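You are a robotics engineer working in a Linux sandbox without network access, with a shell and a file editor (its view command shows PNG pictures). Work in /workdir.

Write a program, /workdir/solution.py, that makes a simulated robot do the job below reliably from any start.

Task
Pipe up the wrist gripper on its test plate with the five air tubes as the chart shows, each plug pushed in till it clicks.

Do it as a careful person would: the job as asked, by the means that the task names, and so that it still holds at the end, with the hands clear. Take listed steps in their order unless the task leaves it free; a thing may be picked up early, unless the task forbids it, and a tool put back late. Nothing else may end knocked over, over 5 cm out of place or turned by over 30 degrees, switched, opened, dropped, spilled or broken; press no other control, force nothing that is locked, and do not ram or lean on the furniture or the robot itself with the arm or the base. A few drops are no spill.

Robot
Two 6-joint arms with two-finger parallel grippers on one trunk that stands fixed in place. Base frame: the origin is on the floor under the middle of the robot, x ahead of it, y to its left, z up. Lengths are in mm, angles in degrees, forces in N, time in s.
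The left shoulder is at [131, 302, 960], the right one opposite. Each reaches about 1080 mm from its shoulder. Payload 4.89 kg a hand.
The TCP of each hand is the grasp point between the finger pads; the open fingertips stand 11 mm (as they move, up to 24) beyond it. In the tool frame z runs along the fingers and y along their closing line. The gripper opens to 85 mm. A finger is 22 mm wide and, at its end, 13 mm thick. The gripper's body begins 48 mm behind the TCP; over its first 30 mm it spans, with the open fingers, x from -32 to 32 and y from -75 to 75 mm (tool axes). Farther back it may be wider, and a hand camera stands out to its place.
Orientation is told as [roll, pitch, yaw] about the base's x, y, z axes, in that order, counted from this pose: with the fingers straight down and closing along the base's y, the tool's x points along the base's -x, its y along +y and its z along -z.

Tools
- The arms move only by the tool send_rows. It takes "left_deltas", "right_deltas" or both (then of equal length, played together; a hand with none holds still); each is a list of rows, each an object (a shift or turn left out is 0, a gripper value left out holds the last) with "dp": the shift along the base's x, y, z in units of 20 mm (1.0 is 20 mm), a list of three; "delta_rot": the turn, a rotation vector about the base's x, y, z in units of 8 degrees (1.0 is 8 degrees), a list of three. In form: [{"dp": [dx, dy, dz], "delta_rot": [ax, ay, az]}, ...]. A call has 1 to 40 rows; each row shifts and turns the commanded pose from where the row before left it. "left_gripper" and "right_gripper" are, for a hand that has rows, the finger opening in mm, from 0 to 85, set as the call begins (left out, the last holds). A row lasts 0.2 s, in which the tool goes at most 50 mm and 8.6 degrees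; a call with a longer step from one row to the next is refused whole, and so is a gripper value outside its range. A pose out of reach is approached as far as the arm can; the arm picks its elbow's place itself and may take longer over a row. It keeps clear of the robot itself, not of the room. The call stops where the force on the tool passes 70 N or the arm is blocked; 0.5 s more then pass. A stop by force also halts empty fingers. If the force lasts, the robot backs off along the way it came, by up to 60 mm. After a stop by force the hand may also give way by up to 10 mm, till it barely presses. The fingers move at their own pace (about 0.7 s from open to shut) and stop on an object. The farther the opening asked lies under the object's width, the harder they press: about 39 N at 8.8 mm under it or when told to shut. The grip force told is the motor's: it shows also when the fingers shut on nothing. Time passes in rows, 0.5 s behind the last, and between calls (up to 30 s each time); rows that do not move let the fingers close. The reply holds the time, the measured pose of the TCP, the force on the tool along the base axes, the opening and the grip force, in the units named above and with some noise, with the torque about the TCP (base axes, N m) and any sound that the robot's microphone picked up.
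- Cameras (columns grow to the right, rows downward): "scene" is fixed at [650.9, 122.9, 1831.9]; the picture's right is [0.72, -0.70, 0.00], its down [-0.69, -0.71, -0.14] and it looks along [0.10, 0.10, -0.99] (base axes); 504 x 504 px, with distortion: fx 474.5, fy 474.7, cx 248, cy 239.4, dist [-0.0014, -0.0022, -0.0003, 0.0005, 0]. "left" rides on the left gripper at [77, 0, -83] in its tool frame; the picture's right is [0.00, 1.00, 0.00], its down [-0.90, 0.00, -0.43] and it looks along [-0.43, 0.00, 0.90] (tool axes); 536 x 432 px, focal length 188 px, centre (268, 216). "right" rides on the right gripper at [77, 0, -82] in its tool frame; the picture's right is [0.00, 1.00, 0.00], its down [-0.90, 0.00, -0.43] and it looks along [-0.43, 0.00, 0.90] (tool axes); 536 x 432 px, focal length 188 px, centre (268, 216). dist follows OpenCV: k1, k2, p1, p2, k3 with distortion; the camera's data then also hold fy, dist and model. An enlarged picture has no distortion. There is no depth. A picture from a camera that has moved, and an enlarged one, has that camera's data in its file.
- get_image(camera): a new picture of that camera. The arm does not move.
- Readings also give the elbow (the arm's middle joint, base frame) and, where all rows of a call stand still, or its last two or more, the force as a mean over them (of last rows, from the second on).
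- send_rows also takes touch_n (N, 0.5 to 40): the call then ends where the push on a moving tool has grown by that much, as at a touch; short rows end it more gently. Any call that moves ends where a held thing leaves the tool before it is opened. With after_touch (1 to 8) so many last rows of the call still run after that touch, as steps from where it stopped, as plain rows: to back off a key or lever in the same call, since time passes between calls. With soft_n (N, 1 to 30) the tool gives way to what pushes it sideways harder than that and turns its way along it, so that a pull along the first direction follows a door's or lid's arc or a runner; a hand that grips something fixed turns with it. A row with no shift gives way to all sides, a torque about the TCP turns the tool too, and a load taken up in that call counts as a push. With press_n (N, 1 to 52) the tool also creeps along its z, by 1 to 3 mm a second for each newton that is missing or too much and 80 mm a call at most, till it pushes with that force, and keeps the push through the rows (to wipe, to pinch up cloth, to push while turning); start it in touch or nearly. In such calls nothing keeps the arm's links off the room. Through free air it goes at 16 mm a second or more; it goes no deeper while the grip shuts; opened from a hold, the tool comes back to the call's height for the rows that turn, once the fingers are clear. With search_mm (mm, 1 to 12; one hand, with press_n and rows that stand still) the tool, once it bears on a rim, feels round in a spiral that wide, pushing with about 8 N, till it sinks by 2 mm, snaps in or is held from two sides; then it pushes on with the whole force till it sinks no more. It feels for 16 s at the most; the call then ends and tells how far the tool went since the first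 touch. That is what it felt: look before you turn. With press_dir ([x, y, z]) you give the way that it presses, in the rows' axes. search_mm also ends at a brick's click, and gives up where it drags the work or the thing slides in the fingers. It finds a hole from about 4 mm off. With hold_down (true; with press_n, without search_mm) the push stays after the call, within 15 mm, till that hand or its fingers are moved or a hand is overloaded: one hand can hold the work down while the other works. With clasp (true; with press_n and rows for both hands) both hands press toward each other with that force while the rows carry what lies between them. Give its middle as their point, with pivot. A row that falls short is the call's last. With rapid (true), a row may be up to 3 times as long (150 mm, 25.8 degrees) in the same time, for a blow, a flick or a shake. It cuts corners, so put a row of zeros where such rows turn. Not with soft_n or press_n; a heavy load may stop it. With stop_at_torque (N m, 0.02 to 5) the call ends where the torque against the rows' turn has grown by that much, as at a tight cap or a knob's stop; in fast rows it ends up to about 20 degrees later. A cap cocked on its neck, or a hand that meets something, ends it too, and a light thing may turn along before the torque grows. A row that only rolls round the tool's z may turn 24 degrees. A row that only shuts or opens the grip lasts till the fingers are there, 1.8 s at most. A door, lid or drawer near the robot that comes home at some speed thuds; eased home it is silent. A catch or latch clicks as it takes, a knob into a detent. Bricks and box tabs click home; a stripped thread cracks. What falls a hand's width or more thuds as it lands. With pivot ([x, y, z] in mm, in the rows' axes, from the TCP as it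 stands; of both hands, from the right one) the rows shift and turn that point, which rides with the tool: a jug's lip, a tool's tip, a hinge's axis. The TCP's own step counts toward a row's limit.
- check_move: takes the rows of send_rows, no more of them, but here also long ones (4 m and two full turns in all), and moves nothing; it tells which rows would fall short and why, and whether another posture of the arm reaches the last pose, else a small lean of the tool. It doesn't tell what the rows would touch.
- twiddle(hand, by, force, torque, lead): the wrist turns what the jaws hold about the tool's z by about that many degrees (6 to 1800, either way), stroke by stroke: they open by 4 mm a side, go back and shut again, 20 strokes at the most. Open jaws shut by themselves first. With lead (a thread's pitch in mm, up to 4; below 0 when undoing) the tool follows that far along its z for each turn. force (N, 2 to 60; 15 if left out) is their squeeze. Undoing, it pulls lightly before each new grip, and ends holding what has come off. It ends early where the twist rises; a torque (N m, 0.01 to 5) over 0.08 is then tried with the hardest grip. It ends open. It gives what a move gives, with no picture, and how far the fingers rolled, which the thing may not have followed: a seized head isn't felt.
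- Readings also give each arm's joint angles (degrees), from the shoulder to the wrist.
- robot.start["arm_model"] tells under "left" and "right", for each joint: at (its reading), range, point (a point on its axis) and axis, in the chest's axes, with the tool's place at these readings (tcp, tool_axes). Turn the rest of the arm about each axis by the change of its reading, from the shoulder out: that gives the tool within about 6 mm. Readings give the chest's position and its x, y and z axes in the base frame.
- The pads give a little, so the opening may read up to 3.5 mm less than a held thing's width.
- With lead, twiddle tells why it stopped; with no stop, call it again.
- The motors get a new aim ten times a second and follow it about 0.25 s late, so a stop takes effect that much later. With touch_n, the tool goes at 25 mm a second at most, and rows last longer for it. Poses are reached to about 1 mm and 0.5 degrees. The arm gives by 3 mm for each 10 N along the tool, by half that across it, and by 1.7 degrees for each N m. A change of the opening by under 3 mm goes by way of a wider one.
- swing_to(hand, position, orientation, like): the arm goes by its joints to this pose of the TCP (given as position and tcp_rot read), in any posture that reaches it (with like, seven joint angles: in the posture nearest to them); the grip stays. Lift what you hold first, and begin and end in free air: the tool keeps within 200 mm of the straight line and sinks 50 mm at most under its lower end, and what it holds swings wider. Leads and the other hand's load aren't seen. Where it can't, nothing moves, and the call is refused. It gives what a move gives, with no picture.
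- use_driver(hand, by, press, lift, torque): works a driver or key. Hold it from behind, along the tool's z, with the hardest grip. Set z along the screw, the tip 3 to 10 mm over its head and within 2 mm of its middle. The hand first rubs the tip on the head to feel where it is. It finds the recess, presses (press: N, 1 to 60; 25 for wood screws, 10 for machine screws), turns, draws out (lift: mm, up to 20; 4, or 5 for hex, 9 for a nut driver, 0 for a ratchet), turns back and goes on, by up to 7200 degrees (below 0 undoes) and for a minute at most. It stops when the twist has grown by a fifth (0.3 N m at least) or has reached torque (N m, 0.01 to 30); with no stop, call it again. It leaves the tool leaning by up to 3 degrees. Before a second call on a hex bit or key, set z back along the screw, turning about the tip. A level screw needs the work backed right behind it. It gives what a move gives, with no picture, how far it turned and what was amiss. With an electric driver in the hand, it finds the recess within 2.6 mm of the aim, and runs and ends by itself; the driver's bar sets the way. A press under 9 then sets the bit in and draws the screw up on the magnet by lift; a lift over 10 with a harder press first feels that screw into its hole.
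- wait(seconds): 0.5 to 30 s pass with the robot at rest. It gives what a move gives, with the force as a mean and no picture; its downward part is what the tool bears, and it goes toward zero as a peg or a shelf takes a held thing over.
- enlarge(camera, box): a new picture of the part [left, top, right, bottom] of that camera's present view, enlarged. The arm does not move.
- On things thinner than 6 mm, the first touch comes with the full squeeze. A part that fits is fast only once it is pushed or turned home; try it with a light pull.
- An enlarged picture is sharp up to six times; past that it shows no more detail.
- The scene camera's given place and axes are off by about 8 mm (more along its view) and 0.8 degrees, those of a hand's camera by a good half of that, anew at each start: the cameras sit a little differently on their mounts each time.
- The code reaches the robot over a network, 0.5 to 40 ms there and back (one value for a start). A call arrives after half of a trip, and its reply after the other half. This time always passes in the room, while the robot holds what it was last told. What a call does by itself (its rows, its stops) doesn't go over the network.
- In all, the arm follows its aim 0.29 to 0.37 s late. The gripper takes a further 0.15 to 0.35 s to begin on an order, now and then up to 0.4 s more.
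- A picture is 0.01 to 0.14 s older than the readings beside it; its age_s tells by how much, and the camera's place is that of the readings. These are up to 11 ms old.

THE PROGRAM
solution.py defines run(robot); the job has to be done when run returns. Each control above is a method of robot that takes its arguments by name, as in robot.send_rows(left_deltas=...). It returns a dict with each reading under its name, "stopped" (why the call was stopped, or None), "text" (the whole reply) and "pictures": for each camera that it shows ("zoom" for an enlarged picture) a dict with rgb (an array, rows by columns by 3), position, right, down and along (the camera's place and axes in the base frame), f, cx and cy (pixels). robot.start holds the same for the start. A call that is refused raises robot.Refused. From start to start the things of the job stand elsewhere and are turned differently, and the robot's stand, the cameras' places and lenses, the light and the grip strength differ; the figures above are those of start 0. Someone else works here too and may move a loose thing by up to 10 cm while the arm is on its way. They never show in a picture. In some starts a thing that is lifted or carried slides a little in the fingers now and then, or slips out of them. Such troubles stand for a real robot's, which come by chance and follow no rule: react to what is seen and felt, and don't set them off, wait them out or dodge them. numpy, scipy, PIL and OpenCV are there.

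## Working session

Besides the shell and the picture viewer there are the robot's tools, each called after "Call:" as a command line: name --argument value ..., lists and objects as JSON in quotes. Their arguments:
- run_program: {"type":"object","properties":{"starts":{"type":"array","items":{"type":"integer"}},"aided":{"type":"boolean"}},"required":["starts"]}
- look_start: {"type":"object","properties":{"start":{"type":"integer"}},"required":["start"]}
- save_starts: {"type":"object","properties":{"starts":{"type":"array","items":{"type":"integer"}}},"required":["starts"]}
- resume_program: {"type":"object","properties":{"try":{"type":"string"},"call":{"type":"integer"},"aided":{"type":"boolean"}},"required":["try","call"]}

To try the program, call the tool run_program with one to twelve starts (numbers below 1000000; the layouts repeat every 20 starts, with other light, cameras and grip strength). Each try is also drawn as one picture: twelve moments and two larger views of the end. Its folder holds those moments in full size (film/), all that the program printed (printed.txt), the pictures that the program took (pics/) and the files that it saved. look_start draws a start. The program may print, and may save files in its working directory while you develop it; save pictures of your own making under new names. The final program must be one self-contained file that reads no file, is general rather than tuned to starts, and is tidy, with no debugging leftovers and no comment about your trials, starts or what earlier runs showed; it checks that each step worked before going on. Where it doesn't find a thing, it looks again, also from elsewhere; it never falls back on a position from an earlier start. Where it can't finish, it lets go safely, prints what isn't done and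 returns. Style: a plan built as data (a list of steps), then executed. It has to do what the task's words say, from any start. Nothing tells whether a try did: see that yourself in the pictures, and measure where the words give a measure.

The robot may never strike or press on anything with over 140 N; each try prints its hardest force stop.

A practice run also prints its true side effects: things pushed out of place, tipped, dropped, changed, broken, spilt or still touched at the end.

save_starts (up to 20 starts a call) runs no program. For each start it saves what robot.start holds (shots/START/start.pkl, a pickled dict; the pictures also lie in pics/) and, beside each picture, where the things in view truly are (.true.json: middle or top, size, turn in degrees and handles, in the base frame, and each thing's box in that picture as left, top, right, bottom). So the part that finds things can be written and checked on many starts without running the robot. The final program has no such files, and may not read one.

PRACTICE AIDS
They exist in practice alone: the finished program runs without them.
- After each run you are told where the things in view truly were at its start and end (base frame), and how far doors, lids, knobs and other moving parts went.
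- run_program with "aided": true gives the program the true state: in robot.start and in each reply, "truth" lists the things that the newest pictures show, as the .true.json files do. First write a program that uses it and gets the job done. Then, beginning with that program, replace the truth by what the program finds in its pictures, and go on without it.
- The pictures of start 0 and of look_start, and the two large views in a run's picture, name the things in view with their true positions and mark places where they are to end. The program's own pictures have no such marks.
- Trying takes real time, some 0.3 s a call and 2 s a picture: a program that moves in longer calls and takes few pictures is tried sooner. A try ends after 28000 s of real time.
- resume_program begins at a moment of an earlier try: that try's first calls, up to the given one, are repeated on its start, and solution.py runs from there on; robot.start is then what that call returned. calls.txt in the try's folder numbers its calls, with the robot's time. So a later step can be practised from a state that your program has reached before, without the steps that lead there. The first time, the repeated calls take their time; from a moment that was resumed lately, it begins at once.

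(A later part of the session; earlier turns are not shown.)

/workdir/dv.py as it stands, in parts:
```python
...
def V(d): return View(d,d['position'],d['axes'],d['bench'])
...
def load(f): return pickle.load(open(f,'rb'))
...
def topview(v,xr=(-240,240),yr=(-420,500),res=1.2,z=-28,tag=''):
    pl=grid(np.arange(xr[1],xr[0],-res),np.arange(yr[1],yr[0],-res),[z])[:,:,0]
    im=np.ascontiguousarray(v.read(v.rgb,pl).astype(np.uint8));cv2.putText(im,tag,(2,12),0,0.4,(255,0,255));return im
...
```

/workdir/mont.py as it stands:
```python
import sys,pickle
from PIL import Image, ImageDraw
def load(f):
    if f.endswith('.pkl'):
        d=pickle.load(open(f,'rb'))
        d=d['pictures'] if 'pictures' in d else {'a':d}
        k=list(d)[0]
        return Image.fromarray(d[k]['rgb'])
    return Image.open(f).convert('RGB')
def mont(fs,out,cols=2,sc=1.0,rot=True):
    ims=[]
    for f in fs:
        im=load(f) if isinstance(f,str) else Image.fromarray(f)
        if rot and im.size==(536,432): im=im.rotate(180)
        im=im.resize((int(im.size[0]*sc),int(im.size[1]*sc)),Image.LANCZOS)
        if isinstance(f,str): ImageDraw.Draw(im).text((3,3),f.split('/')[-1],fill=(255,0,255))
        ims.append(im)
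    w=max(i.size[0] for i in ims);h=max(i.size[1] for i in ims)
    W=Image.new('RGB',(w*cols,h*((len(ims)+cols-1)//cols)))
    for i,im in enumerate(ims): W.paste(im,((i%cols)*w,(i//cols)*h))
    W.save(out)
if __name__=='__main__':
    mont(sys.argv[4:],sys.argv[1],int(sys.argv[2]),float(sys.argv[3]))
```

```bash
cd /workdir; grep -H "pull \|STOP\|take" runs/040*/log.txt | sed 's/runs.040_start//; s/.log.txt://; s/  */ /g' | cut -c1-130; cat > q4.py <<'EOF'
from dv import *
ims=[]
for d in sorted(glob.glob(f'runs/{sys.argv[1]}_*'),key=lambda d:int(d.split('start')[1])%80):
    fs=sorted(glob.glob(d+'/*_over.pkl'))
    if len(fs)<2: continue
    v=V(load(fs[-1])['view']);ims.append(topview(v,yr=(120,540),xr=(-230,240),res=1.6,tag=d[5:]))
mont(ims,'v/a.png',6,1,rot=False)
EOF
python3 q4.py 040
```

```text
115 pull 1937 blue left cost -32 [ 80.6 373.2 -27. ] -> [-76.2 382.7] twist -38 lift 255 plug (-67,317,-23,y-46)
115 take left lean 0 at [ 80.8 374.2 -8.9] err [ 0.2 -0.4 0.4] w 2.2 slack 5.5
135 pull 1870 blue left cost 159 [ 71.1 336.7 -29. ] -> [-111. 398.7] twist -9 lift 255 plug (-51,379,-29,y-19)
135 take left lean 0 at [ 71.2 337.2 -8.9] err [-0.6 1. 3.8] w 12.4 slack 3.5
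15 pull 1988 blue left cost 242 [ 69.6 336.8 -29. ] -> [-111. 398.7] twist -9 lift 255 plug (-57,378,-21,y-23)
15 take left lean 0 at [ 69.7 337.3 -8.9] err [0.4 0.2 3.7] w 12.5 slack 3.5
155 pull 1914 blue left cost -37 [ 82.2 374.9 -29. ] -> [-76.2 382.7] twist -38 lift 255 plug (-68,314,-25,y-48)
155 take left lean 0 at [ 82.1 374.4 -8.9] err [-0.2 -1. 0. ] w 2.0 slack 3.5
35 pull 2007 blue left cost -32 [ 83.3 375.1 -29. ] -> [-76.2 382.7] twist -38 lift 255 plug (-73,317,-19,y-52)
35 take left lean 0 at [ 83. 374.1 -8.9] err [ 0.2 -0. -0. ] w 2.6 slack 3.5
55 pull 1893 blue left cost 291 [ 82.7 333.8 -25. ] -> [-88.2 409.1] twist 5 lift 255 plug (-41,407,-25,y-2)
55 STOP 44.5 call 30 stopped in row 6 (left hand): the force on the tool changed by as much as was asked; the commanded pose now l
55 take left lean 0 at [ 82.8 334.8 -8.9] err [-0.2 0.7 3. ] w 3.3 slack 7.5
75 pull 1893 blue left cost -39 [ 84.7 375.2 -31. ] -> [-76.2 382.7] twist -38 lift 255 plug (-67,317,-27,y-45)
75 take left lean 0 at [ 84.4 373.7 -8.9] err [ 0.3 -0.4 0.3] w 2.5 slack 1.5
95 pull 1925 blue left cost 160 [ 69.5 337.1 -29. ] -> [-111. 398.7] twist -9 lift 255 plug (-53,380,-25,y-16)
95 take left lean 0 at [ 69.5 337.1 -8.9] err [-0. 0.8 3.2] w 3.2 slack 3.5
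```

View /workdir/v/a.png

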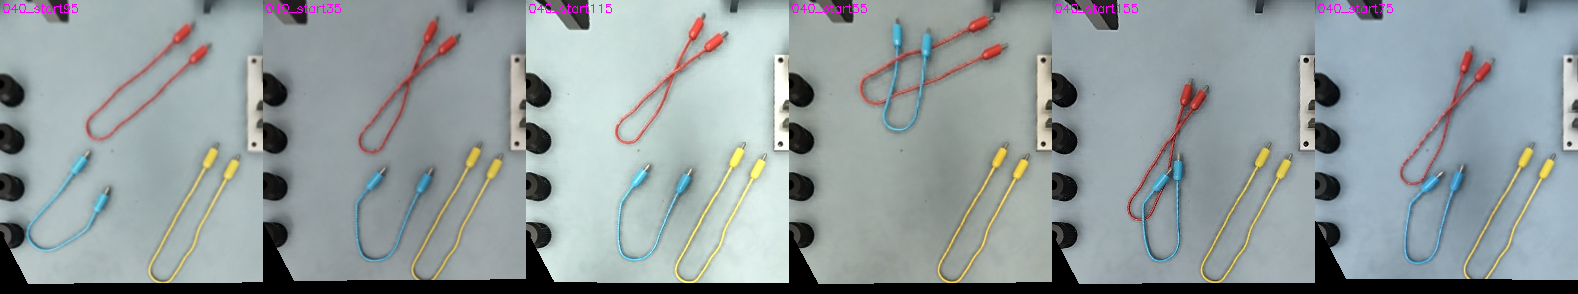

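```bash
cd /workdir; ls; wc -l src/*; cat mk.sh; cat ed.py
```

```text
core.py
core_old.py
cov.py
cr.py
cr2.py
cr3.py
cr4.py
cross.pkl
dev1.py
devp.py
devr.py
devx.py
devy.py
devyy.py
devz.py
devzz.py
dv.py
e1.py
e2.py
e3.py
e4.py
e5.py
ed.py
fin.py
last3.py
lay.py
lay2.py
lg.sh
lib0.py
lib1.py
m28.py
mk.sh
mont.py
p1.py
p10.py
p11.py
p12.py
p13.py
p2.py
p3.py
p4.py
p5.py
p6.py
p7.py
p8.py
p9.py
ph.pkl
ph.py
ph2.py
ph3.py
pics
q1.py
q2.py
q3.py
q4.py
reg.py
reg2.py
reg3.py
rod.py
rod2.py
rod3.py
rod4.py
rod5.py
rod6.py
runs
shots
solution.py
sr.py
sr2.py
src
src_v1
src_v2
src_v3
src_v4
src_v5
src_v6
src_v7
src_v8
start0
t1.py
t10.py
t11.py
t12.py
t13.py
t14.py
t15.py
t16.py
t2.py
t3.py
t4.py
t5.py
t6.py
t7.py
t8.py
t9.py
top.py
top2.py
top3.py
tr.py
trk.py
u1.py
u2.py
u3.py
u4.py
u5.py
u6.py
u7.py
u8.py
u9.py
v
w1.py
w2.py
w3.py
w4.py
w5.py
w6.py
w7.py
x.py
x1.py
x2.py
x3.py
x4.py
y1.py
y2.py
y3.py
y4.py
y5.py
y6.py
z1.py
z2.py
z3.py
z4.py
  213 src/a_head.py
  148 src/b_arm.py
  124 src/c_rig.py
  261 src/d_plug.py
  831 src/e_job.py
 1577 total
cd /workdir; cat src/[a-e]_*.py > core.py; cat core.py $1 > solution.py; python3 -c "import solution"
class F:
    def __init__(s,path): s.path=path; s.s=open(path).read()
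    def rep(s,old,new):
        assert s.s.count(old)==1,(s.s.count(old),old); s.s=s.s.replace(old,new); s.save()
    def between(s,a,b,new):
        i=s.s.index(a);j=s.s.index(b,i);s.s=s.s[:i]+new+s.s[j:]; s.save()
    def add(s,t): s.s=s.s.rstrip('\n')+'\n\n\n'+t.strip('\n')+'\n\n\n'; s.save()
    def save(s): open(s.path,'w').write(s.s)
A,B,C,D,E,DEV=[F(p) for p in ('src/a_head.py','src/b_arm.py','src/c_rig.py','src/d_plug.py','src/e_job.py','dev1.py')]
```

```bash
cd /workdir; cat src/a_head.py
```

```text
"""Pipes up the wrist gripper on its test plate with five air tubes.

Lengths are in mm, angles in degrees, forces in N. All planning is done in the rig's frame, which is
measured at the outset: its origin lies between the mouths of the gripper's ports, x points into the
ports, y to the left and z up.
"""
from dataclasses import dataclass, replace

import cv2
import numpy as np
from numpy.lib.stride_tricks import sliding_window_view
from scipy.optimize import least_squares
from scipy.spatial.distance import cdist
from scipy.spatial.transform import Rotation

# The piping chart, in stages of connections (tube, port). A tube arches from the manifold over the gripper's ports,
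# so those that it will cover come first. No loose end is left lying where the next tubes are drawn across.
STAGES = [
    [('yellow', 'RIGHT OPEN'), ('red', 'RIGHT GRIP'), ('yellow', 'B')],
    [('green', 'LEFT GRIP'), ('green', 'C')],
    [('black', 'LEFT OPEN'), ('black', 'D')],
    [('red', 'A')],
    [('blue', 'AIR'), ('blue', 'P')],
]
CONNECTIONS = [connection for stage in STAGES for connection in stage]

# Each step names a method of Job and gives its arguments.
PLAN = [
    ('locate_rig',),
    ('calibrate_right',),
    ('make_room', CONNECTIONS[0][0]),
    *[('plug_in', stage) for stage in STAGES],
    ('make_good', CONNECTIONS),
]

TUBE_LENGTHS = {'blue': 280, 'red': 450, 'yellow': 450, 'green': 450, 'black': 450}
COLOURS = list(TUBE_LENGTHS)

# The rig's build: the mouths of its ports, and its solid parts as boxes (lowest and highest corner).
PORTS = {name: np.array(place, float) for name, place in {
    'LEFT OPEN': (0, 88, 0), 'LEFT GRIP': (0, 46, 0), 'RIGHT GRIP': (0, -46, 0), 'RIGHT OPEN': (0, -88, 0),
    'AIR': (84, 106, 67), 'P': (84, 48, 67), 'A': (84, 10, 67), 'B': (84, -28, 67), 'C': (84, -66, 67),
    'D': (84, -104, 67)}.items()}
BENCH = -33.0
BENCH_HEIGHT = 750.0  # a usual bench's, only to aim the first look
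RIG = {
    'plate': ((-2, -145, BENCH), (148, 145, -25)),
    'left ports': ((0, 34, -25), (18, 100, 12)),
    'right ports': ((0, -100, -25), (18, -34, 12)),
    'gripper': ((18, -118, -25), (69, 118, 17.5)),
    'jaws': ((22, -139, -25), (65, 139, 8)),
    'flange': ((23, -20, -25), (64, 20, 20)),
    'manifold ports': ((84, -116, -25), (102, 118, 79)),
    'manifold': ((102, -123, -25), (143, 127, 83)),
    'valves': ((143, -100, -25), (170, 10, 83)),
}
# The hands keep to the clear part of the bench around the rig; the charts and other fixtures stand beyond it.
BEYOND = [((229, -700, BENCH), (400, 260, 330)), ((170, -700, BENCH), (400, -375, 330)),
          ((-220, -700, BENCH), (400, -415, 130)), ((-220, 490, BENCH), (400, 700, 130))]
WORK_AREA = ((-185, -330, BENCH - 5), (150, 440, 100))
HANDY_AREA = ((-130, -300, BENCH - 5), (120, 420, 0))
LANE = ((-150, -128, BENCH - 5), (0, 128, 100))  # in front of the rig, where the tubes will hang
ON_RIG = ((0, -150, -10), (100, 150, 100))
CLEAR_HEIGHT = 135.0

# A plug as circles (place along its axis from the barrel's front, radius).
BARREL = ((0, 6.5), (-0.5, 7), (-25, 7), (-29.7, 4))
STEM = ((0, 3), (13.5, 3), (14, 2.5))
RADIUS, STEM_LENGTH, TUBE_RADIUS = 7.0, 14.0, 2.0
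HOLD = -15.5  # where the pads' middle takes the barrel
PACE = 8.0  # between the points of a tube's course
PLUG_POINTS = 5  # so many of them a plug takes up
TUBE_FRICTION, PLUG_FRICTION = 1e-5, 3e-5  # on the bench, for each 16 mm, over the bending stiffness
# Hues against the bench's own colour, as log(red / green) + j log(blue / green).
HUES = {'blue': -0.63 + 0.13j, 'red': 0.98 - 0.1j, 'yellow': 0.15 - 0.8j, 'green': -0.63 - 0.49j, 'steel': 0.1 - 0.1j}

DOWN = np.diag([-1.0, 1.0, -1.0])
X, Y, Z = np.eye(3)


class Trouble(Exception):
    """A step did not work out."""


def turn(*vector):
    return Rotation.from_rotvec(np.radians(vector)).as_matrix()


def turn_vector(matrix):
    return np.degrees(Rotation.from_matrix(matrix).as_rotvec())


def attitude(yaw=0.0, tilt=0.0, roll=0.0):
    """Tool axes with the fingers pointing down, leaning forward by tilt and heading along yaw."""
    return turn(0, 0, yaw) @ turn(0, -tilt, 0) @ turn(roll, 0, 0) @ DOWN


def unit(vector):
    return vector / np.linalg.norm(vector, axis=-1, keepdims=True)


def heading(yaw):
    return np.stack([np.cos(np.radians(yaw)), np.sin(np.radians(yaw)), np.zeros_like(yaw)], -1)


def bearing(vector):
    return np.degrees(np.arctan2(vector[..., 1], vector[..., 0]))


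def wrap(angle, period=360):
    return (angle + period / 2) % period - period / 2


def grid(*axes):
    return np.stack(np.meshgrid(*axes, indexing='ij'), -1).astype(float)


def sample(image, uv):
    """Interpolates an image at pixel positions; what lies outside of it reads as its border."""
    uv = np.asarray(uv, np.float32)
    count = uv.size // 2
    rows = np.resize(uv, (count // 1024 + 1, 1024, 2))
    values = cv2.remap(image, rows, None, cv2.INTER_LINEAR, borderMode=cv2.BORDER_REPLICATE)
    return values.reshape((-1,) + image.shape[2:])[:count].reshape(uv.shape[:-1] + image.shape[2:])


def ramp(value, low, high):
    return np.clip((value - low) / (high - low), 0, 1)


def within(points, boxes, margin=0.0):
    """Which points lie in any of the boxes."""
    inside = np.zeros(points.shape[:-1], bool)
    for low, high in boxes:
        inside |= ((points > np.subtract(low, margin)) & (points < np.add(high, margin))).all(-1)
    return inside


def other_colours(colour):
    return [other for other in COLOURS if other != colour]


class Frame:
    """The rig's frame within the robot's base frame."""

    def __init__(self):
        self.origin, self.axes = np.zeros(3), np.eye(3)

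    def shift(self, offset, yaw):
        self.origin, self.axes = self.origin + self.axes @ offset, self.axes @ turn(0, 0, yaw)

    def from_base(self, position, axes):
        return self.axes.T @ (position - self.origin), self.axes.T @ axes

    def to_base(self, position, axes):
        return self.origin + self.axes @ position, self.axes @ axes


class View:
    """A picture and the camera that took it (axes: right, down, along)."""

    def __init__(self, picture, position, axes, bench_colour=None):
        self.rgb, self.bench_colour = picture['rgb'].astype(np.float32), bench_colour
        self.f, self.centre = picture['f'], np.array([picture['cx'], picture['cy']])
        self.position, self.axes, self.maps = position, axes, {}

    def project(self, points):
        local = (np.asarray(points) - self.position) @ self.axes
        return self.centre + self.f * local[..., :2] / np.maximum(local[..., 2:], 1.0)

    def onto(self, point, height):
        """Where the line of sight through a point meets a level plane."""
        ray = point - self.position
        return self.position + ray * (height - self.position[2]) / ray[..., 2:]

    def shows(self, uv):
        return ((uv >= 0) & (uv <= np.array(self.rgb.shape[1::-1]) - 1)).all(-1)

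    def read(self, image, points, unseen=0.0):
        """The values of an image of this view at points in space."""
        uv = self.project(points)
        return np.where(self.shows(uv).T, sample(image, uv).T, unseen).T

    def likeness(self, colour):
        """How much each pixel looks like a tube of this colour, or like a plug's steel stem, from 0 to 1."""
        if colour not in self.maps:
            red, green, blue = np.log((cv2.GaussianBlur(self.rgb, (0, 0), 0.6) + 8) / (self.bench_colour + 8)).T
            hue, light = red - green + 1j * (blue - green), np.max([red, green, blue], 0)
            if colour == 'black':  # it is a little warmer than the shadows on the bench
                dark = light + 3 * (blue - red)
                thin = cv2.morphologyEx(dark, cv2.MORPH_BLACKHAT, np.ones((9, 9)))  # blur makes thin things paler
                thin *= 0.5 + 0.6 * ramp(cv2.dilate(np.abs(hue), np.ones((5, 5))), 0.45, 0.25)  # not a tube's shadow
                like = ramp(light, -0.25, -0.55) * ramp(dark - thin, -0.8, -1.2) * ramp(np.abs(hue), 0.45, 0.3)
                gloss = ramp(blue - red, -0.06, -0.12) * ramp(np.abs(hue), 0.45, 0.3)  # a streak along the barrel
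                like = np.maximum(like, gloss * cv2.morphologyEx(like, cv2.MORPH_CLOSE, np.ones((13, 13))))
            elif colour == 'steel':
                like = ramp(light, -1.0, -0.6) * ramp(np.abs(hue - HUES[colour]), 0.3, 0.15)
            else:
                hue = hue / HUES[colour]
                like = ramp(hue.real, 0.25, 0.65) * ramp(np.abs(np.angle(hue, deg=True)), 26, 16)
            self.maps[colour] = np.ascontiguousarray(like.T, np.float32)
        return self.maps[colour]

    def hidden(self, points, boxes, margin):
        """Which points lie in or behind any of the boxes."""
        rays = points - self.position + 1e-9
        behind = np.zeros(points.shape[:-1], bool)
        for low, high in boxes:
            near, far = ((np.add(side, pad) - self.position) / rays for side, pad in ((low, -margin), (high, margin)))
            behind |= np.minimum(near, far).max(-1) < np.minimum(np.maximum(near, far).min(-1), 1)
        return behind
```

```bash
cd /workdir; sed -n 1,480p src/e_job.py
```

```text
# Camera poses for the surveys: heading, tilt, spin about the line of sight, distance.
SURVEYS = {
    'left': [(0, 35, 0, 330), (0, 40, 60, 260), (30, 40, 0, 240), (0, 58, 0, 260), (-30, 40, 0, 240),
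             (0, 40, -60, 260), (0, 45, 0, 230), (0, 20, 0, 160), (0, 15, 0, 260)],
    'right': [(10, 45, 0, 300), (35, 40, 0, 250), (20, 45, 50, 290), (20, 58, 0, 250), (20, 45, -50, 290)],
}
# Places from which the left camera overlooks the bench; the first two show all of it, the third one faces the rig.
LOOKOUTS = np.array([(-135, 260, 320), (-135, -190, 320), (-190, 10, 330), (-110, 380, 360), (-170, -280, 380)], float)

FINGERTIP, FINGER_HALF_WIDTH = 23.6, 11.0
OPENING, TUBE_OPENING = 20.0, 12.0
BARREL_WIDTHS, TUBE_WIDTHS = (11, 15.4), (0.8, 5.5)  # what the opening reads when the fingers hold one
LOW, HIGH = 0.8, 4.7  # the fingertips' clearance over a free bench, and over one on which tubes lie
LEANS = (0, 5, 10, 15)  # how far the hand may lean forward against a plug that it takes
LOOK_HEIGHT = 85.0
SHED_HEIGHT = 230.0  # no loop of tube that clings to a finger can follow it so high
DRAG_HEIGHT, OFF_RIG_HEIGHT, HOIST_HEIGHT = 15.0, 65.0, 255.0  # by so much a pinched tube is lifted
STAND_OFF, FREE_DEPTH = 8.0, 6.5  # a stem waits so far before a bore, and goes so far into it without force
OVERDRIVE = 8.0  # so far beyond a stop the hand is sent, to push on it with some 25 N
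SEATED, LATCHED = 1.8, 3.5  # the gap up to which a plug is right home, and up to which its catch still holds it


def box_points(low, high):
    return grid(*[np.linspace(a, b, int((b - a) / 9) + 2) for a, b in zip(low, high)]).reshape(-1, 3)


def hand_bulk(opening):
    """Points that fill the hand, in tool axes: fingers, knuckles, links, body, connector and camera."""
    finger, knuckle, link = opening / 2 + np.array([13, 33, 63])
    return np.concatenate([box_points(*box) for box in (
        ((-11, -finger, -13), (11, finger, FINGERTIP)), ((-13, -knuckle, -36), (13, knuckle, -13)),
        ((-14, -link, -95), (14, link, -36)), ((-38, -40, -160), (38, 40, -50)), ((-57, -25, -120), (-35, 25, -85)),
        ((62, -22, -117), (97, 22, -84)))])


HANDS = {opening: hand_bulk(opening) for opening in (OPENING, TUBE_OPENING)}


def floor_under(point, yaw, opening):
    """The height of the bench under the fingertips, or of the gripper's top if they come down on that."""
    corner = np.array([FINGER_HALF_WIDTH, opening / 2 + 13, 0])
    tips = point * (1, 1, 0) + box_points(-corner, corner) @ turn(0, 0, yaw).T
    parts = [RIG[name] for name in ('gripper', 'jaws', 'flange')]
    return max([BENCH] + [high[2] for low, high in parts if within(tips, [(low, high)], 3).any()])


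@dataclass
class Sighting:
    score: float
    plugs: list
    view: View


@dataclass
class Grasp:
    arm: Arm
    position: np.ndarray
    axes: np.ndarray
    lean: float
    slack: float  # how much higher the fingers would still take hold


@dataclass
class Pull:
    """A way to move a loose tube: pinch it at point, lift it, take it to goal and turn it by twist."""
    cost: float
    colour: str
    point: np.ndarray
    goal: np.ndarray
    yaw: float
    twist: float
    plug: Plug  # where its plug should then lie
    lift: float
    lead: np.ndarray  # from where, against the goal, the hand comes down


class Space:
    """The room that the rig and the other tubes leave for moving a tube. Its methods rate moves by costs."""

    def __init__(self, view, others, hanging, obstacles):
        self.room, self.hanging, self.obstacles = room_map(view, others), room_map(view, hanging), obstacles

    def nearness(self, points, margin):
        return ramp(self.room(points), margin, 0).mean(-1)

    def sweeping(self, starts, ends, low=True):
        """For going straight from starts to ends. Only what goes low meets the tubes that lie loose."""
        tracks = np.linspace(starts, ends, 14, axis=1)
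        return np.linalg.norm(ends - starts, axis=-1) * (
            3 * low * self.nearness(tracks, 16) + 8 * ramp(self.hanging(tracks), 20, 0).mean(-1)
            + 2 * within(tracks, self.obstacles, 8).mean(-1))

    def lying(self, courses, side):
        """For coming to lie along these courses. A tube that waits for its turn is to keep well to a side (1 or -1)."""
        barrels = courses[:, 1]
        tubes = (600 * self.nearness(courses, 30) + 250 * self.nearness(courses[:, :4], 45)
                 + 120 * ramp(self.room(courses).min(-1), 20, 8))
        fixtures = 30 * within(courses, self.obstacles + BEYOND, 8).sum(-1) + 120 * within(barrels, self.obstacles, 45)
        overhang = 2 * np.maximum(-270 - courses[..., 0].min(-1), 0) + 0.3 * np.abs(barrels[:, 0] + 20)
        in_the_way = 3 * np.maximum(260 - side * courses[..., 1], 0).mean(-1) + 40 * within(courses, [LANE], 25).sum(-1)
        return tubes + fixtures + overhang + abs(side) * in_the_way


def count_near(point, others, distance):
    return sum(np.linalg.norm((point - other)[:2]) < distance for other in others)


def is_short(colour):
    """Whether a tube can be lifted right off the bench."""
    return TUBE_LENGTHS[colour] < 1.5 * HOIST_HEIGHT


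def tube_yaws(course):
    return bearing(np.gradient(course, axis=0))


def bending(course):
    """By how much a course turns to the left in all."""
    return wrap(np.diff(tube_yaws(course))).sum()


def tangling(course, after):
    """The cost of pulls after which a loose tube's two legs lie too close, or would have passed through each other."""
    gaps = np.linalg.norm(after[:, :6, None] - after[:, None, -7:], axis=-1)
    states = np.r_[course[None, ::2], after]
    sides = np.cross(states[:, 0] - states[:, 2], states[:, -2] - states[:, 1])[:, 2]
    crossed = sides[1:] * sides[0] < 0
    return 8 * np.maximum(42 - gaps[:, 1].min(-1), 0) + 10 * np.maximum(15 - gaps.min((1, 2)), 0) + 300 * crossed


def list_pulls(colour, course, indices, goals, twists, after, costs, lift, leads):
    yaws = wrap(tube_yaws(course), 180)
    plugs = [Plug(points[0], bearing(points[0] - points[2])) for points in after]
    return [Pull(cost, colour, course[i], goal, yaws[i], twist, plug, lift, lead)
            for cost, i, goal, twist, plug, lead in zip(costs, indices, goals, twists, plugs, leads)
            if within(plug.front, [HANDY_AREA])]


class Job:
    def __init__(self, robot):
        self.robot, self.frame = robot, Frame()
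        self.left, self.right = (Arm(robot, name, self.frame) for name in ('left', 'right'))
        self.arms = [self.left]  # those whose cameras are calibrated
        self.entered = {}  # port: the colour of the plug that sticks in it
        self.clicked = set()
        self.last_seen = {}  # colour: place
        self.pinched = []  # places at which tubes have been pulled
        self.mouth = np.zeros(3)  # of the present step's port
        self.leans = LEANS  # those with which the hand reaches it
        self.random = np.random.default_rng(0)

    # Getting one's bearings

    def wide_pictures(self):
        """One picture of the bench after another, first from the scene camera and then from the left hand."""
        yield self.robot.start['pictures']['scene']
        self.left.park()
        yield self.robot.get_image(camera='scene')['pictures']['scene']
        for side in (150, 0, 300, -150):
            self.left.travel(*self.frame.from_base(self.left.chest + (720, side, 190), DOWN), rest=2)
            yield self.robot.get_image(camera='left')['pictures']['left']

    def locate_rig(self):
        self.right.park()
        for picture in self.wide_pictures():
            try:
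                self.frame.origin, self.frame.axes = spot_rig(picture)
                self.left.mount = np.zeros(6)
                return survey(self.left, SURVEYS['left'], rig_too=True)
            except Trouble as trouble:
                print(f'Looking for the rig: {trouble}.')
        raise Trouble('the rig was not found')

    def calibrate_right(self):
        self.left.park()
        try:
            survey(self.right, SURVEYS['right'], rig_too=False)
            self.arms.append(self.right)
        except Trouble as trouble:
            print(f'Going on with one hand: {trouble}.')
        self.right.park()

    def ports_of(self, colour):
        return [port for port, other in self.entered.items() if other == colour]

    def loose_ends(self, colour):
        return 2 - len(self.ports_of(colour))

    def plugged_boxes(self, colour=None):
        return [(PORTS[port] - (32, 7, 7), PORTS[port] + (0, 7, 7))
                for port in (self.ports_of(colour) if colour else self.entered)]

    def is_clear(self, position, axes, opening=OPENING):
        obstacles = [*RIG.values(), *BEYOND, *self.plugged_boxes()]
        return not within(position + HANDS[opening] @ axes.T, obstacles, 3.0).any()

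    # Finding plugs

    def overlook(self, lookout, middle=None):
        axes = attitude(tilt=8)
        self.left.travel(lookout - axes @ Arm.CAMERA_PLACE, axes, rest=1, grip=85)
        return self.left.look(np.array([lookout[0] + 120, lookout[1] if middle is None else middle, BENCH]), 1.5)

    def loose_plugs(self, view, colour):
        fingers = [(view.position + (70, low, -110), view.position + (110, low + 45, -20)) for low in (-80, 35)]
        screens = [*RIG.values(), *BEYOND, *self.plugged_boxes(colour), *fingers]
        plugs = spot_plugs([view], colour, (0, view.position[1]), (240, 330), [BENCH + RADIUS], screens)
        return [plug for plug in plugs if len(trace_tube(view, colour, plug.at(-31), plug.yaw + 180)) > 4]

    def plugs_on_rig(self, view, colour):
        """The rough poses of plugs that have fallen onto the gripper."""
        level, doubt = RIG['gripper'][1][2] + RADIUS, 0.3 * (colour == 'black')  # the rig has black parts of its own
        return [replace(plug, score=plug.score - doubt)
                for plug in spot_plugs([view], colour, (40, 0), (55, 150), [level], self.plugged_boxes(colour))]

    def sight(self, colour, lookout, phantoms):
        """The likeliest loose plugs of a colour, as seen from a lookout. Each phantom counts against its place."""
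        view = self.overlook(lookout)
        plugs = self.loose_plugs(view, colour)
        if (lookout == LOOKOUTS[2]).all():
            plugs += self.plugs_on_rig(view, colour)
        ranks = [(plug.score - 0.2 * count_near(plug.front, phantoms, 15), plug) for plug in plugs]
        ranks = sorted((rank for rank in ranks if rank[0] > 0.5), key=lambda rank: -rank[0])
        return Sighting(ranks[0][0] if ranks else 0, [plug for _, plug in ranks[:self.loose_ends(colour)]], view)

    def search(self, colour, phantoms):
        """Overlooks the bench from one place after another until a tube shows, and then from right above it."""
        side, best = self.last_seen.get(colour, LOOKOUTS[0])[1], Sighting(-1, [], None)
        for count, lookout in enumerate([*sorted(LOOKOUTS[:2], key=lambda place: abs(place[1] - side)), *LOOKOUTS[2:]]):
            best = max(best, self.sight(colour, lookout, phantoms), key=lambda sighting: sighting.score)
            if best.score > (0.9, 0.8, 0.5)[min(count, 2)]:
                self.last_seen[colour] = best.plugs[0].front
                above = np.clip(best.plugs[0].at(-100), LOOKOUTS[1], LOOKOUTS[0])
                if abs(above[1] - best.view.position[1]) > 150:
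                    return max(self.sight(colour, above, phantoms), best, key=lambda sighting: sighting.score > 0)
                break
        return best

    def close_views(self, plug, axes):
        """Two views of a plug from close above it, the second from where the hand goes down."""
        arm, above = self.left, plug.at(HOLD) + (0, 0, LOOK_HEIGHT + 18)
        aside = sorted((above + 100 * side * axes[:, 1] + (0, 0, 25) for side in (1, -1)),
                       key=lambda place: abs(abs(place[1]) - 250))
        aside = [place for place in aside if self.is_clear(place, axes) and arm.reaches(place, axes)]
        arm.travel(aside[0] if aside else above + axes @ (70, 0, -30), axes, rest=1, grip=OPENING)
        first = arm.look(plug.at(HOLD), 2.5)
        arm.move(above, rest=1)
        return [first, arm.look(plug.at(HOLD), 2.5)]

    def measure(self, views, plug, colour):
        """The exact pose of the plug that was spotted, or None if there is none."""
        level = plug.front[2]
        heights = np.arange(max(level - 18, BENCH + RADIUS), level + 43, 6)
        guesses = spot_plugs(views, colour, plug.at(HOLD)[:2], (55, 55), heights, self.plugged_boxes(colour))
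        for guess in sorted(guesses, key=lambda guess: np.linalg.norm(guess.front - plug.front)):
            fits = [fit_plug(start, views, colour) for start in (guess, Plug(guess.at(-27), wrap(guess.yaw + 180)))]
            fitted, match = max(fits, key=lambda fit: fit[1] + 0.1 * fit[0].axes[:, 0] @ plug.axes[:, 0])
            sighted = views[-1].onto(fitted.at(HOLD), level)
            if (match > 0.5 and np.linalg.norm(sighted - plug.at(HOLD)) < 45 and abs(fitted.pitch) < 45
                    and heights[0] - 5 < fitted.at(HOLD)[2] < level + 53):
                if fitted.at(HOLD)[2] < BENCH + RADIUS + 1 and abs(fitted.pitch) < 8:
                    middle = views[-1].onto(fitted.at(HOLD), BENCH + RADIUS)
                    return Plug(middle - HOLD * heading(fitted.yaw), fitted.yaw)
                sunk = max(BENCH + RADIUS - min(fitted.front[2], fitted.at(-25)[2]), 0)
                return replace(fitted, front=views[-1].onto(fitted.front, fitted.front[2] + sunk))
        return None

    # Taking hold

    def gets_at(self, arm, position, axes, opening):
        spare = 3 * Z * within(position, [ON_RIG], (0, 0, -30))  # the fingertips may touch the gripper's top
        return self.is_clear(position + spare, axes, opening) and arm.reaches(position + LOOK_HEIGHT * Z, axes)

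    def barrel_grasp(self, plug, clearance=LOW):
        """The most upright way for the left hand to take a plug by its barrel, or None."""
        floor = floor_under(plug.at(HOLD), plug.yaw, OPENING)
        for lean in self.leans:
            tilt = np.radians(plug.pitch + lean)
            axes = attitude(plug.yaw, plug.pitch + lean)
            room = max(plug.at(HOLD)[2], BENCH + RADIUS) - floor - clearance - FINGER_HALF_WIDTH * abs(np.sin(tilt))
            depth = min(room / np.cos(tilt), 6.1)  # how far the fingertips reach past the plug's axis
            position = plug.at(HOLD) + (depth - FINGERTIP) * axes[:, 2]
            if depth > 0.5 and self.gets_at(self.left, position, axes, OPENING):
                return Grasp(self.left, position, axes, lean, depth - 1.3)
        return None

    def tube_grasp(self, arm, point, yaw):
        """A way to pinch a tube, or None."""
        floor = floor_under(point, yaw, TUBE_OPENING)
        if point[2] < floor - 3:
            return None
        for lean, depth in ((0, 26), (0, 10), (7, 10)):
            axes = attitude(yaw, lean)
            height = max(floor + 0.5 + 0.12 * lean, point[2] - depth)
            position = np.r_[point[:2], height] - FINGERTIP * axes[:, 2]
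            if self.gets_at(arm, position, axes, TUBE_OPENING):
                return Grasp(arm, position, axes, lean, max(point[2], floor + TUBE_RADIUS) - height)
        return None

    def take(self, grasp, opening, widths):
        """Goes down by feel, shuts the fingers, and checks by their gap that they hold the right thing."""
        arm, hover = grasp.arm, grasp.position + 18 * Z
        if not arm.move(hover + 30 * Z, grasp.axes, grip=opening):
            raise Trouble('the hand does not reach it')
        arm.move(hover, step=15, rest=1)
        arm.settle_at(hover, 1.0)
        arm.nudge(-16.5 * Z, step=5, rest=2, touch_n=8)
        for _ in range(4):
            error = grasp.position - arm.pose[0]
            if arm.force[2] > 4 or abs(error[2]) < 0.4:
                break
            arm.nudge(np.clip(error, -2, 2), rest=2)
        if arm.pose[0][2] - grasp.position[2] > max(grasp.slack, 0.6):
            raise Trouble('the fingers met something on the way down')
        if arm.force[2] > 4:
            arm.nudge((0.3 * arm.force[2] + 0.4) * Z)
        if not widths[0] < arm.grip(0) < widths[1]:
            raise Trouble(f'the fingers shut to {arm.width} mm')

    @staticmethod
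    def let_go(arm, opening=OPENING, height=CLEAR_HEIGHT):
        if arm.width < opening - 2:
            arm.grip(opening)
        if arm.aim[0][2] < height:
            arm.move([*arm.aim[0][:2], height], step=25)

    def pick(self, spotted, colour):
        """Takes a plug by its barrel and gives its pose, or None if a closer look shows no plug there."""
        views = self.close_views(spotted, self.barrel_grasp(spotted).axes)
        plug = self.measure(views, spotted, colour)
        if plug:
            crowding = clutter(views, plug.at(HOLD), plug.yaw, (-12, 13), (10, 28), np.min)
            grasp = (crowding > 0.025 and self.barrel_grasp(plug, HIGH)) or self.barrel_grasp(plug)
            if not grasp or crowding > 0.225:
                raise Trouble('the hand does not get at the plug')
            self.take(grasp, OPENING, BARREL_WIDTHS)
        return plug

    # Freeing plugs that can't be taken where they lie

    def free_course(self, colour, plugs, view):
        """The course of a tube from the tip of a loose plug on, as far as it is free to move, or None."""
        ports, length = self.ports_of(colour), int(TUBE_LENGTHS[colour] / PACE)
        legs = [trace_tube(view, colour, plug.at(-31), plug.yaw + 180) for plug in plugs]
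        legs = [leg for leg, plug in zip(legs, plugs) if len(leg) > (4 if plug.score > 0.8 else 9 if ports else length)]
        if ports and not legs:  # the loose end doesn't show, so the tube is followed from its port
            course = trace_tube(view, colour, PORTS[ports[0]] - 40 * X, 180.0)
            legs = [course[-3::-1]] if len(course) > 0.75 * length else []
        if ports or len(legs) == 2:  # each leg ends at the bend, unless it has to make up for the other one
            legs = [leg[:max(length // 2 - 1, 0 if ports else length - 5 - len(other))]
                    for leg, other in zip(legs, legs[::-1])]
        legs = [np.r_[leg[0] + np.arange(PLUG_POINTS, 0, -1)[:, None] * (leg[0] - leg[2]) / 2, leg] for leg in legs]
        return np.concatenate([leg[::way] for leg, way in zip(legs, (1, -1))]) if legs else None

    def covering_tubes(self, colour, course, view):
        """The free courses of the loose tubes that lie on top of this one. Lifting it would take them along."""
        exposed = course[3:PLUG_POINTS + 17] if self.ports_of(colour) else course[3:-3]
        gaps = interruptions(view, colour, exposed)
        if len(exposed) < PLUG_POINTS + 14:  # it was lost from sight early
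            gaps = np.r_[gaps, course[-1:]]
        others = [other for other in other_colours(colour)
                  if self.loose_ends(other) and (room_map(view, [other])(gaps) < 7).any()]
        courses = self.courses_of(others, view)
        return {other: theirs for other, theirs in courses.items() if cdist(theirs, gaps).min() < 30}

    def courses_of(self, colours, view):
        """The free courses of those of these tubes that show clearly, by colour."""
        courses = {}
        for colour in colours:
            plugs = [plug for plug in self.loose_plugs(view, colour) if plug.score > 0.8][:self.loose_ends(colour)]
            if plugs and plugs[0].score > 0.85:
                self.last_seen[colour] = plugs[0].front
                courses[colour] = self.free_course(colour, plugs, view)
        return courses

    def pinch_costs(self, course, views, anchored):
        """The cost of pinching a tube at each point of its course."""
        yaws, costs = wrap(tube_yaws(course), 180), np.full(len(course), np.inf)
        for i in range(PLUG_POINTS + 1, len(course) - (1 if anchored else PLUG_POINTS + 1), 2):
            if any(self.tube_grasp(arm, course[i], yaws[i]) for arm in self.arms):
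                share = clutter(views, course[i], yaws[i], (-14, 15), (6, 21), np.mean)
                costs[i] = 1500 * share + 200 * ramp(share, 0.01, 0.05) + 150 * count_near(course[i], self.pinched, 20)
        return costs

    def slides(self, colour, course, pinch_costs, space, side, lift):
        """Draws ways to slide a tube over the bench, and rates the likelier ones by where it would come to lie."""
        anchors, contact = [PORTS[port] - 30 * X for port in self.ports_of(colour)], DRAG_HEIGHT / lift
        indices = self.random.integers(len(course), size=20000)
        ways, distances, twists = self.random.uniform((-180, 30, -50), (180, 220, 50), (len(indices), 3)).T
        goals = course[indices] + distances[:, None] * heading(ways)
        pushed = (heading(ways) @ course.T).max(1) - (heading(ways) * course[indices]).sum(1)
        costs = (pinch_costs[indices] + contact * space.sweeping(course[indices], goals)
                 + 0.8 * np.maximum(pushed - 50, 0))
        costs[~within(goals, [WORK_AREA])] = np.inf
        for anchor in anchors:
            leash = 0.9 * (TUBE_LENGTHS[colour] - PACE * (indices - PLUG_POINTS))
            costs[np.linalg.norm(goals - anchor, axis=1) > leash] = np.inf
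        chosen = np.argsort(costs + self.random.uniform(0, 150, len(costs)))[:min(900, np.isfinite(costs).sum())]
        if not len(chosen):
            return []
        indices, goals, twists = indices[chosen], goals[chosen], twists[chosen]
        after = after_pulls(course, anchors, indices, goals - course[indices], twists)
        costs = (costs[chosen] + 0.1 * distances[chosen] + 0.3 * np.abs(twists)
                 + contact * space.sweeping(course[[2]], after[:, 1]) + space.lying(after, side))
        if not anchors:
            costs += space.sweeping(course[[-2]], after[:, -1]) + tangling(course, after)
        return list_pulls(colour, course, indices, goals, twists, after, costs, lift, 0 * goals)

    def hoists(self, colour, course, pinch_costs, space):
        """Draws ways to lift a short tube over the others and to lay it down on the far left, and rates them.

        It is to hang from one end: hung from its bend, it would come down with its legs crossed.
        """
        indices = self.random.integers(len(course), size=6000)
        indices = indices[np.isfinite(pinch_costs[indices])]
        xs, ys, twists = self.random.uniform((-120, 260, -40), (100, 450, 40), (len(indices), 3)).T
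        goals, bend = np.c_[xs, ys, course[indices, 2]], course[cdist(course, course[[0, -1]]).min(1).argmax()]
        ahead = bearing(course[[0, -1]].mean(0) - bend)
        to_other_leg = np.sign((bend - course[indices]) @ heading(ahead + 90))[:, None] * heading(ahead + twists + 90)
        leads = 80 * heading(ahead + twists) + 45 * to_other_leg  # the hanging plug lands first and stays there
        after = np.array([goal + (course[::2] - course[i]) @ turn(0, 0, twist).T
                          for i, goal, twist in zip(indices, goals, twists)])
        from_end = PACE * np.minimum(indices, len(course) - 1 - indices)
        costs = (pinch_costs[indices] + 5 * from_end - 300 + 0.3 * np.abs(twists) + 0.8 * (450 - after[..., 1].max(1))
                 + space.sweeping(course[indices], goals, low=False) + space.lying(after, 1)
                 + 1000 * within(goals + leads, BEYOND, 35))
        return list_pulls(colour, course, indices, goals, twists, after, costs, HOIST_HEIGHT, leads)

    def pulls(self, colour, course, views, waiting):
        """Rated ways to take a tube to a free place."""
        others, anchored = other_colours(colour), bool(self.ports_of(colour))
        hanging = [other for other in others if self.ports_of(other)]
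        space = Space(views[0], others, hanging, [RIG['plate'], *self.plugged_boxes()])
        pinch_costs = self.pinch_costs(course, views, anchored)
        if not np.isfinite(pinch_costs).any():
            return []
        if within(course[:PLUG_POINTS + 8], [ON_RIG]).any():
            return [pull for side in (1, -1)
                    for pull in self.slides(colour, course, pinch_costs, space, side, OFF_RIG_HEIGHT)]
        side = np.sign(course[[0, -1], 1].sum()) if waiting else 0
        pulls = self.slides(colour, course, pinch_costs, space, side, DRAG_HEIGHT)
        if waiting and is_short(colour) and not anchored:  # slid along, it is apt to hook into a longer tube's bend
            pulls = [replace(pull, cost=pull.cost + 400) for pull in pulls]
            pulls += self.hoists(colour, course, pinch_costs, space)
        return pulls

    def can_pull(self, grasp, pull):
        shift = (pull.goal + pull.lead - pull.point) * (1, 1, 0)
        way = [(grasp.position + pull.lift * Z + share * shift, turn(0, 0, share * pull.twist) @ grasp.axes)
               for share in (0, 0.25, 0.5, 0.75, 1)]
        return (all(self.is_clear(*pose, TUBE_OPENING) for pose in way[1:])
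                and self.is_clear(way[-1][0] - pull.lead - (pull.lift - DRAG_HEIGHT) * Z, way[-1][1], TUBE_OPENING)
                and grasp.arm.reaches(*way[0]) and grasp.arm.reaches(*way[-1])
                and grasp.arm.reaches(pull.goal + CLEAR_HEIGHT * Z, way[-1][1]))

    def choose_pull(self, pulls, wanted):
        """The first of the pulls that a hand can make, and its grasp."""
        for pull in pulls:
            if pull.colour != wanted or self.barrel_grasp(pull.plug):
                grasps = filter(None, [self.tube_grasp(arm, pull.point, pull.yaw) for arm in self.arms])
                for grasp in sorted(grasps, key=lambda grasp: grasp.lean):
                    if self.can_pull(grasp, pull):
                        return pull, grasp
        return None, None

    def make_pull(self, pull, grasp):
        arm, axes = grasp.arm, turn(0, 0, pull.twist) @ grasp.axes
        arm.travel(grasp.position + LOOK_HEIGHT * Z, grasp.axes, rest=1, grip=TUBE_OPENING)
        found = fit_tube(arm.look(pull.point, 2.5), pull.colour, pull.point, pull.yaw)
        grasp = found and self.tube_grasp(arm, *found)
        if not grasp:
            raise Trouble('the tube is no longer there')
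        self.take(grasp, TUBE_OPENING, TUBE_WIDTHS)
        floor = arm.aim[0][2] + 4
        lifted = arm.nudge(pull.lift * Z, step=5, touch_n=6)
        start = arm.aim[0]
        if lifted and arm.move(np.r_[(pull.goal + pull.lead)[:2], start[2]], axes, step=15, touch_n=10):
            arm.move(np.r_[pull.goal[:2], floor], step=10, touch_n=5)
        else:  # the tube has come taut, or the fingers have caught one that is plugged in
            self.pinched += [pull.point] * 4
```

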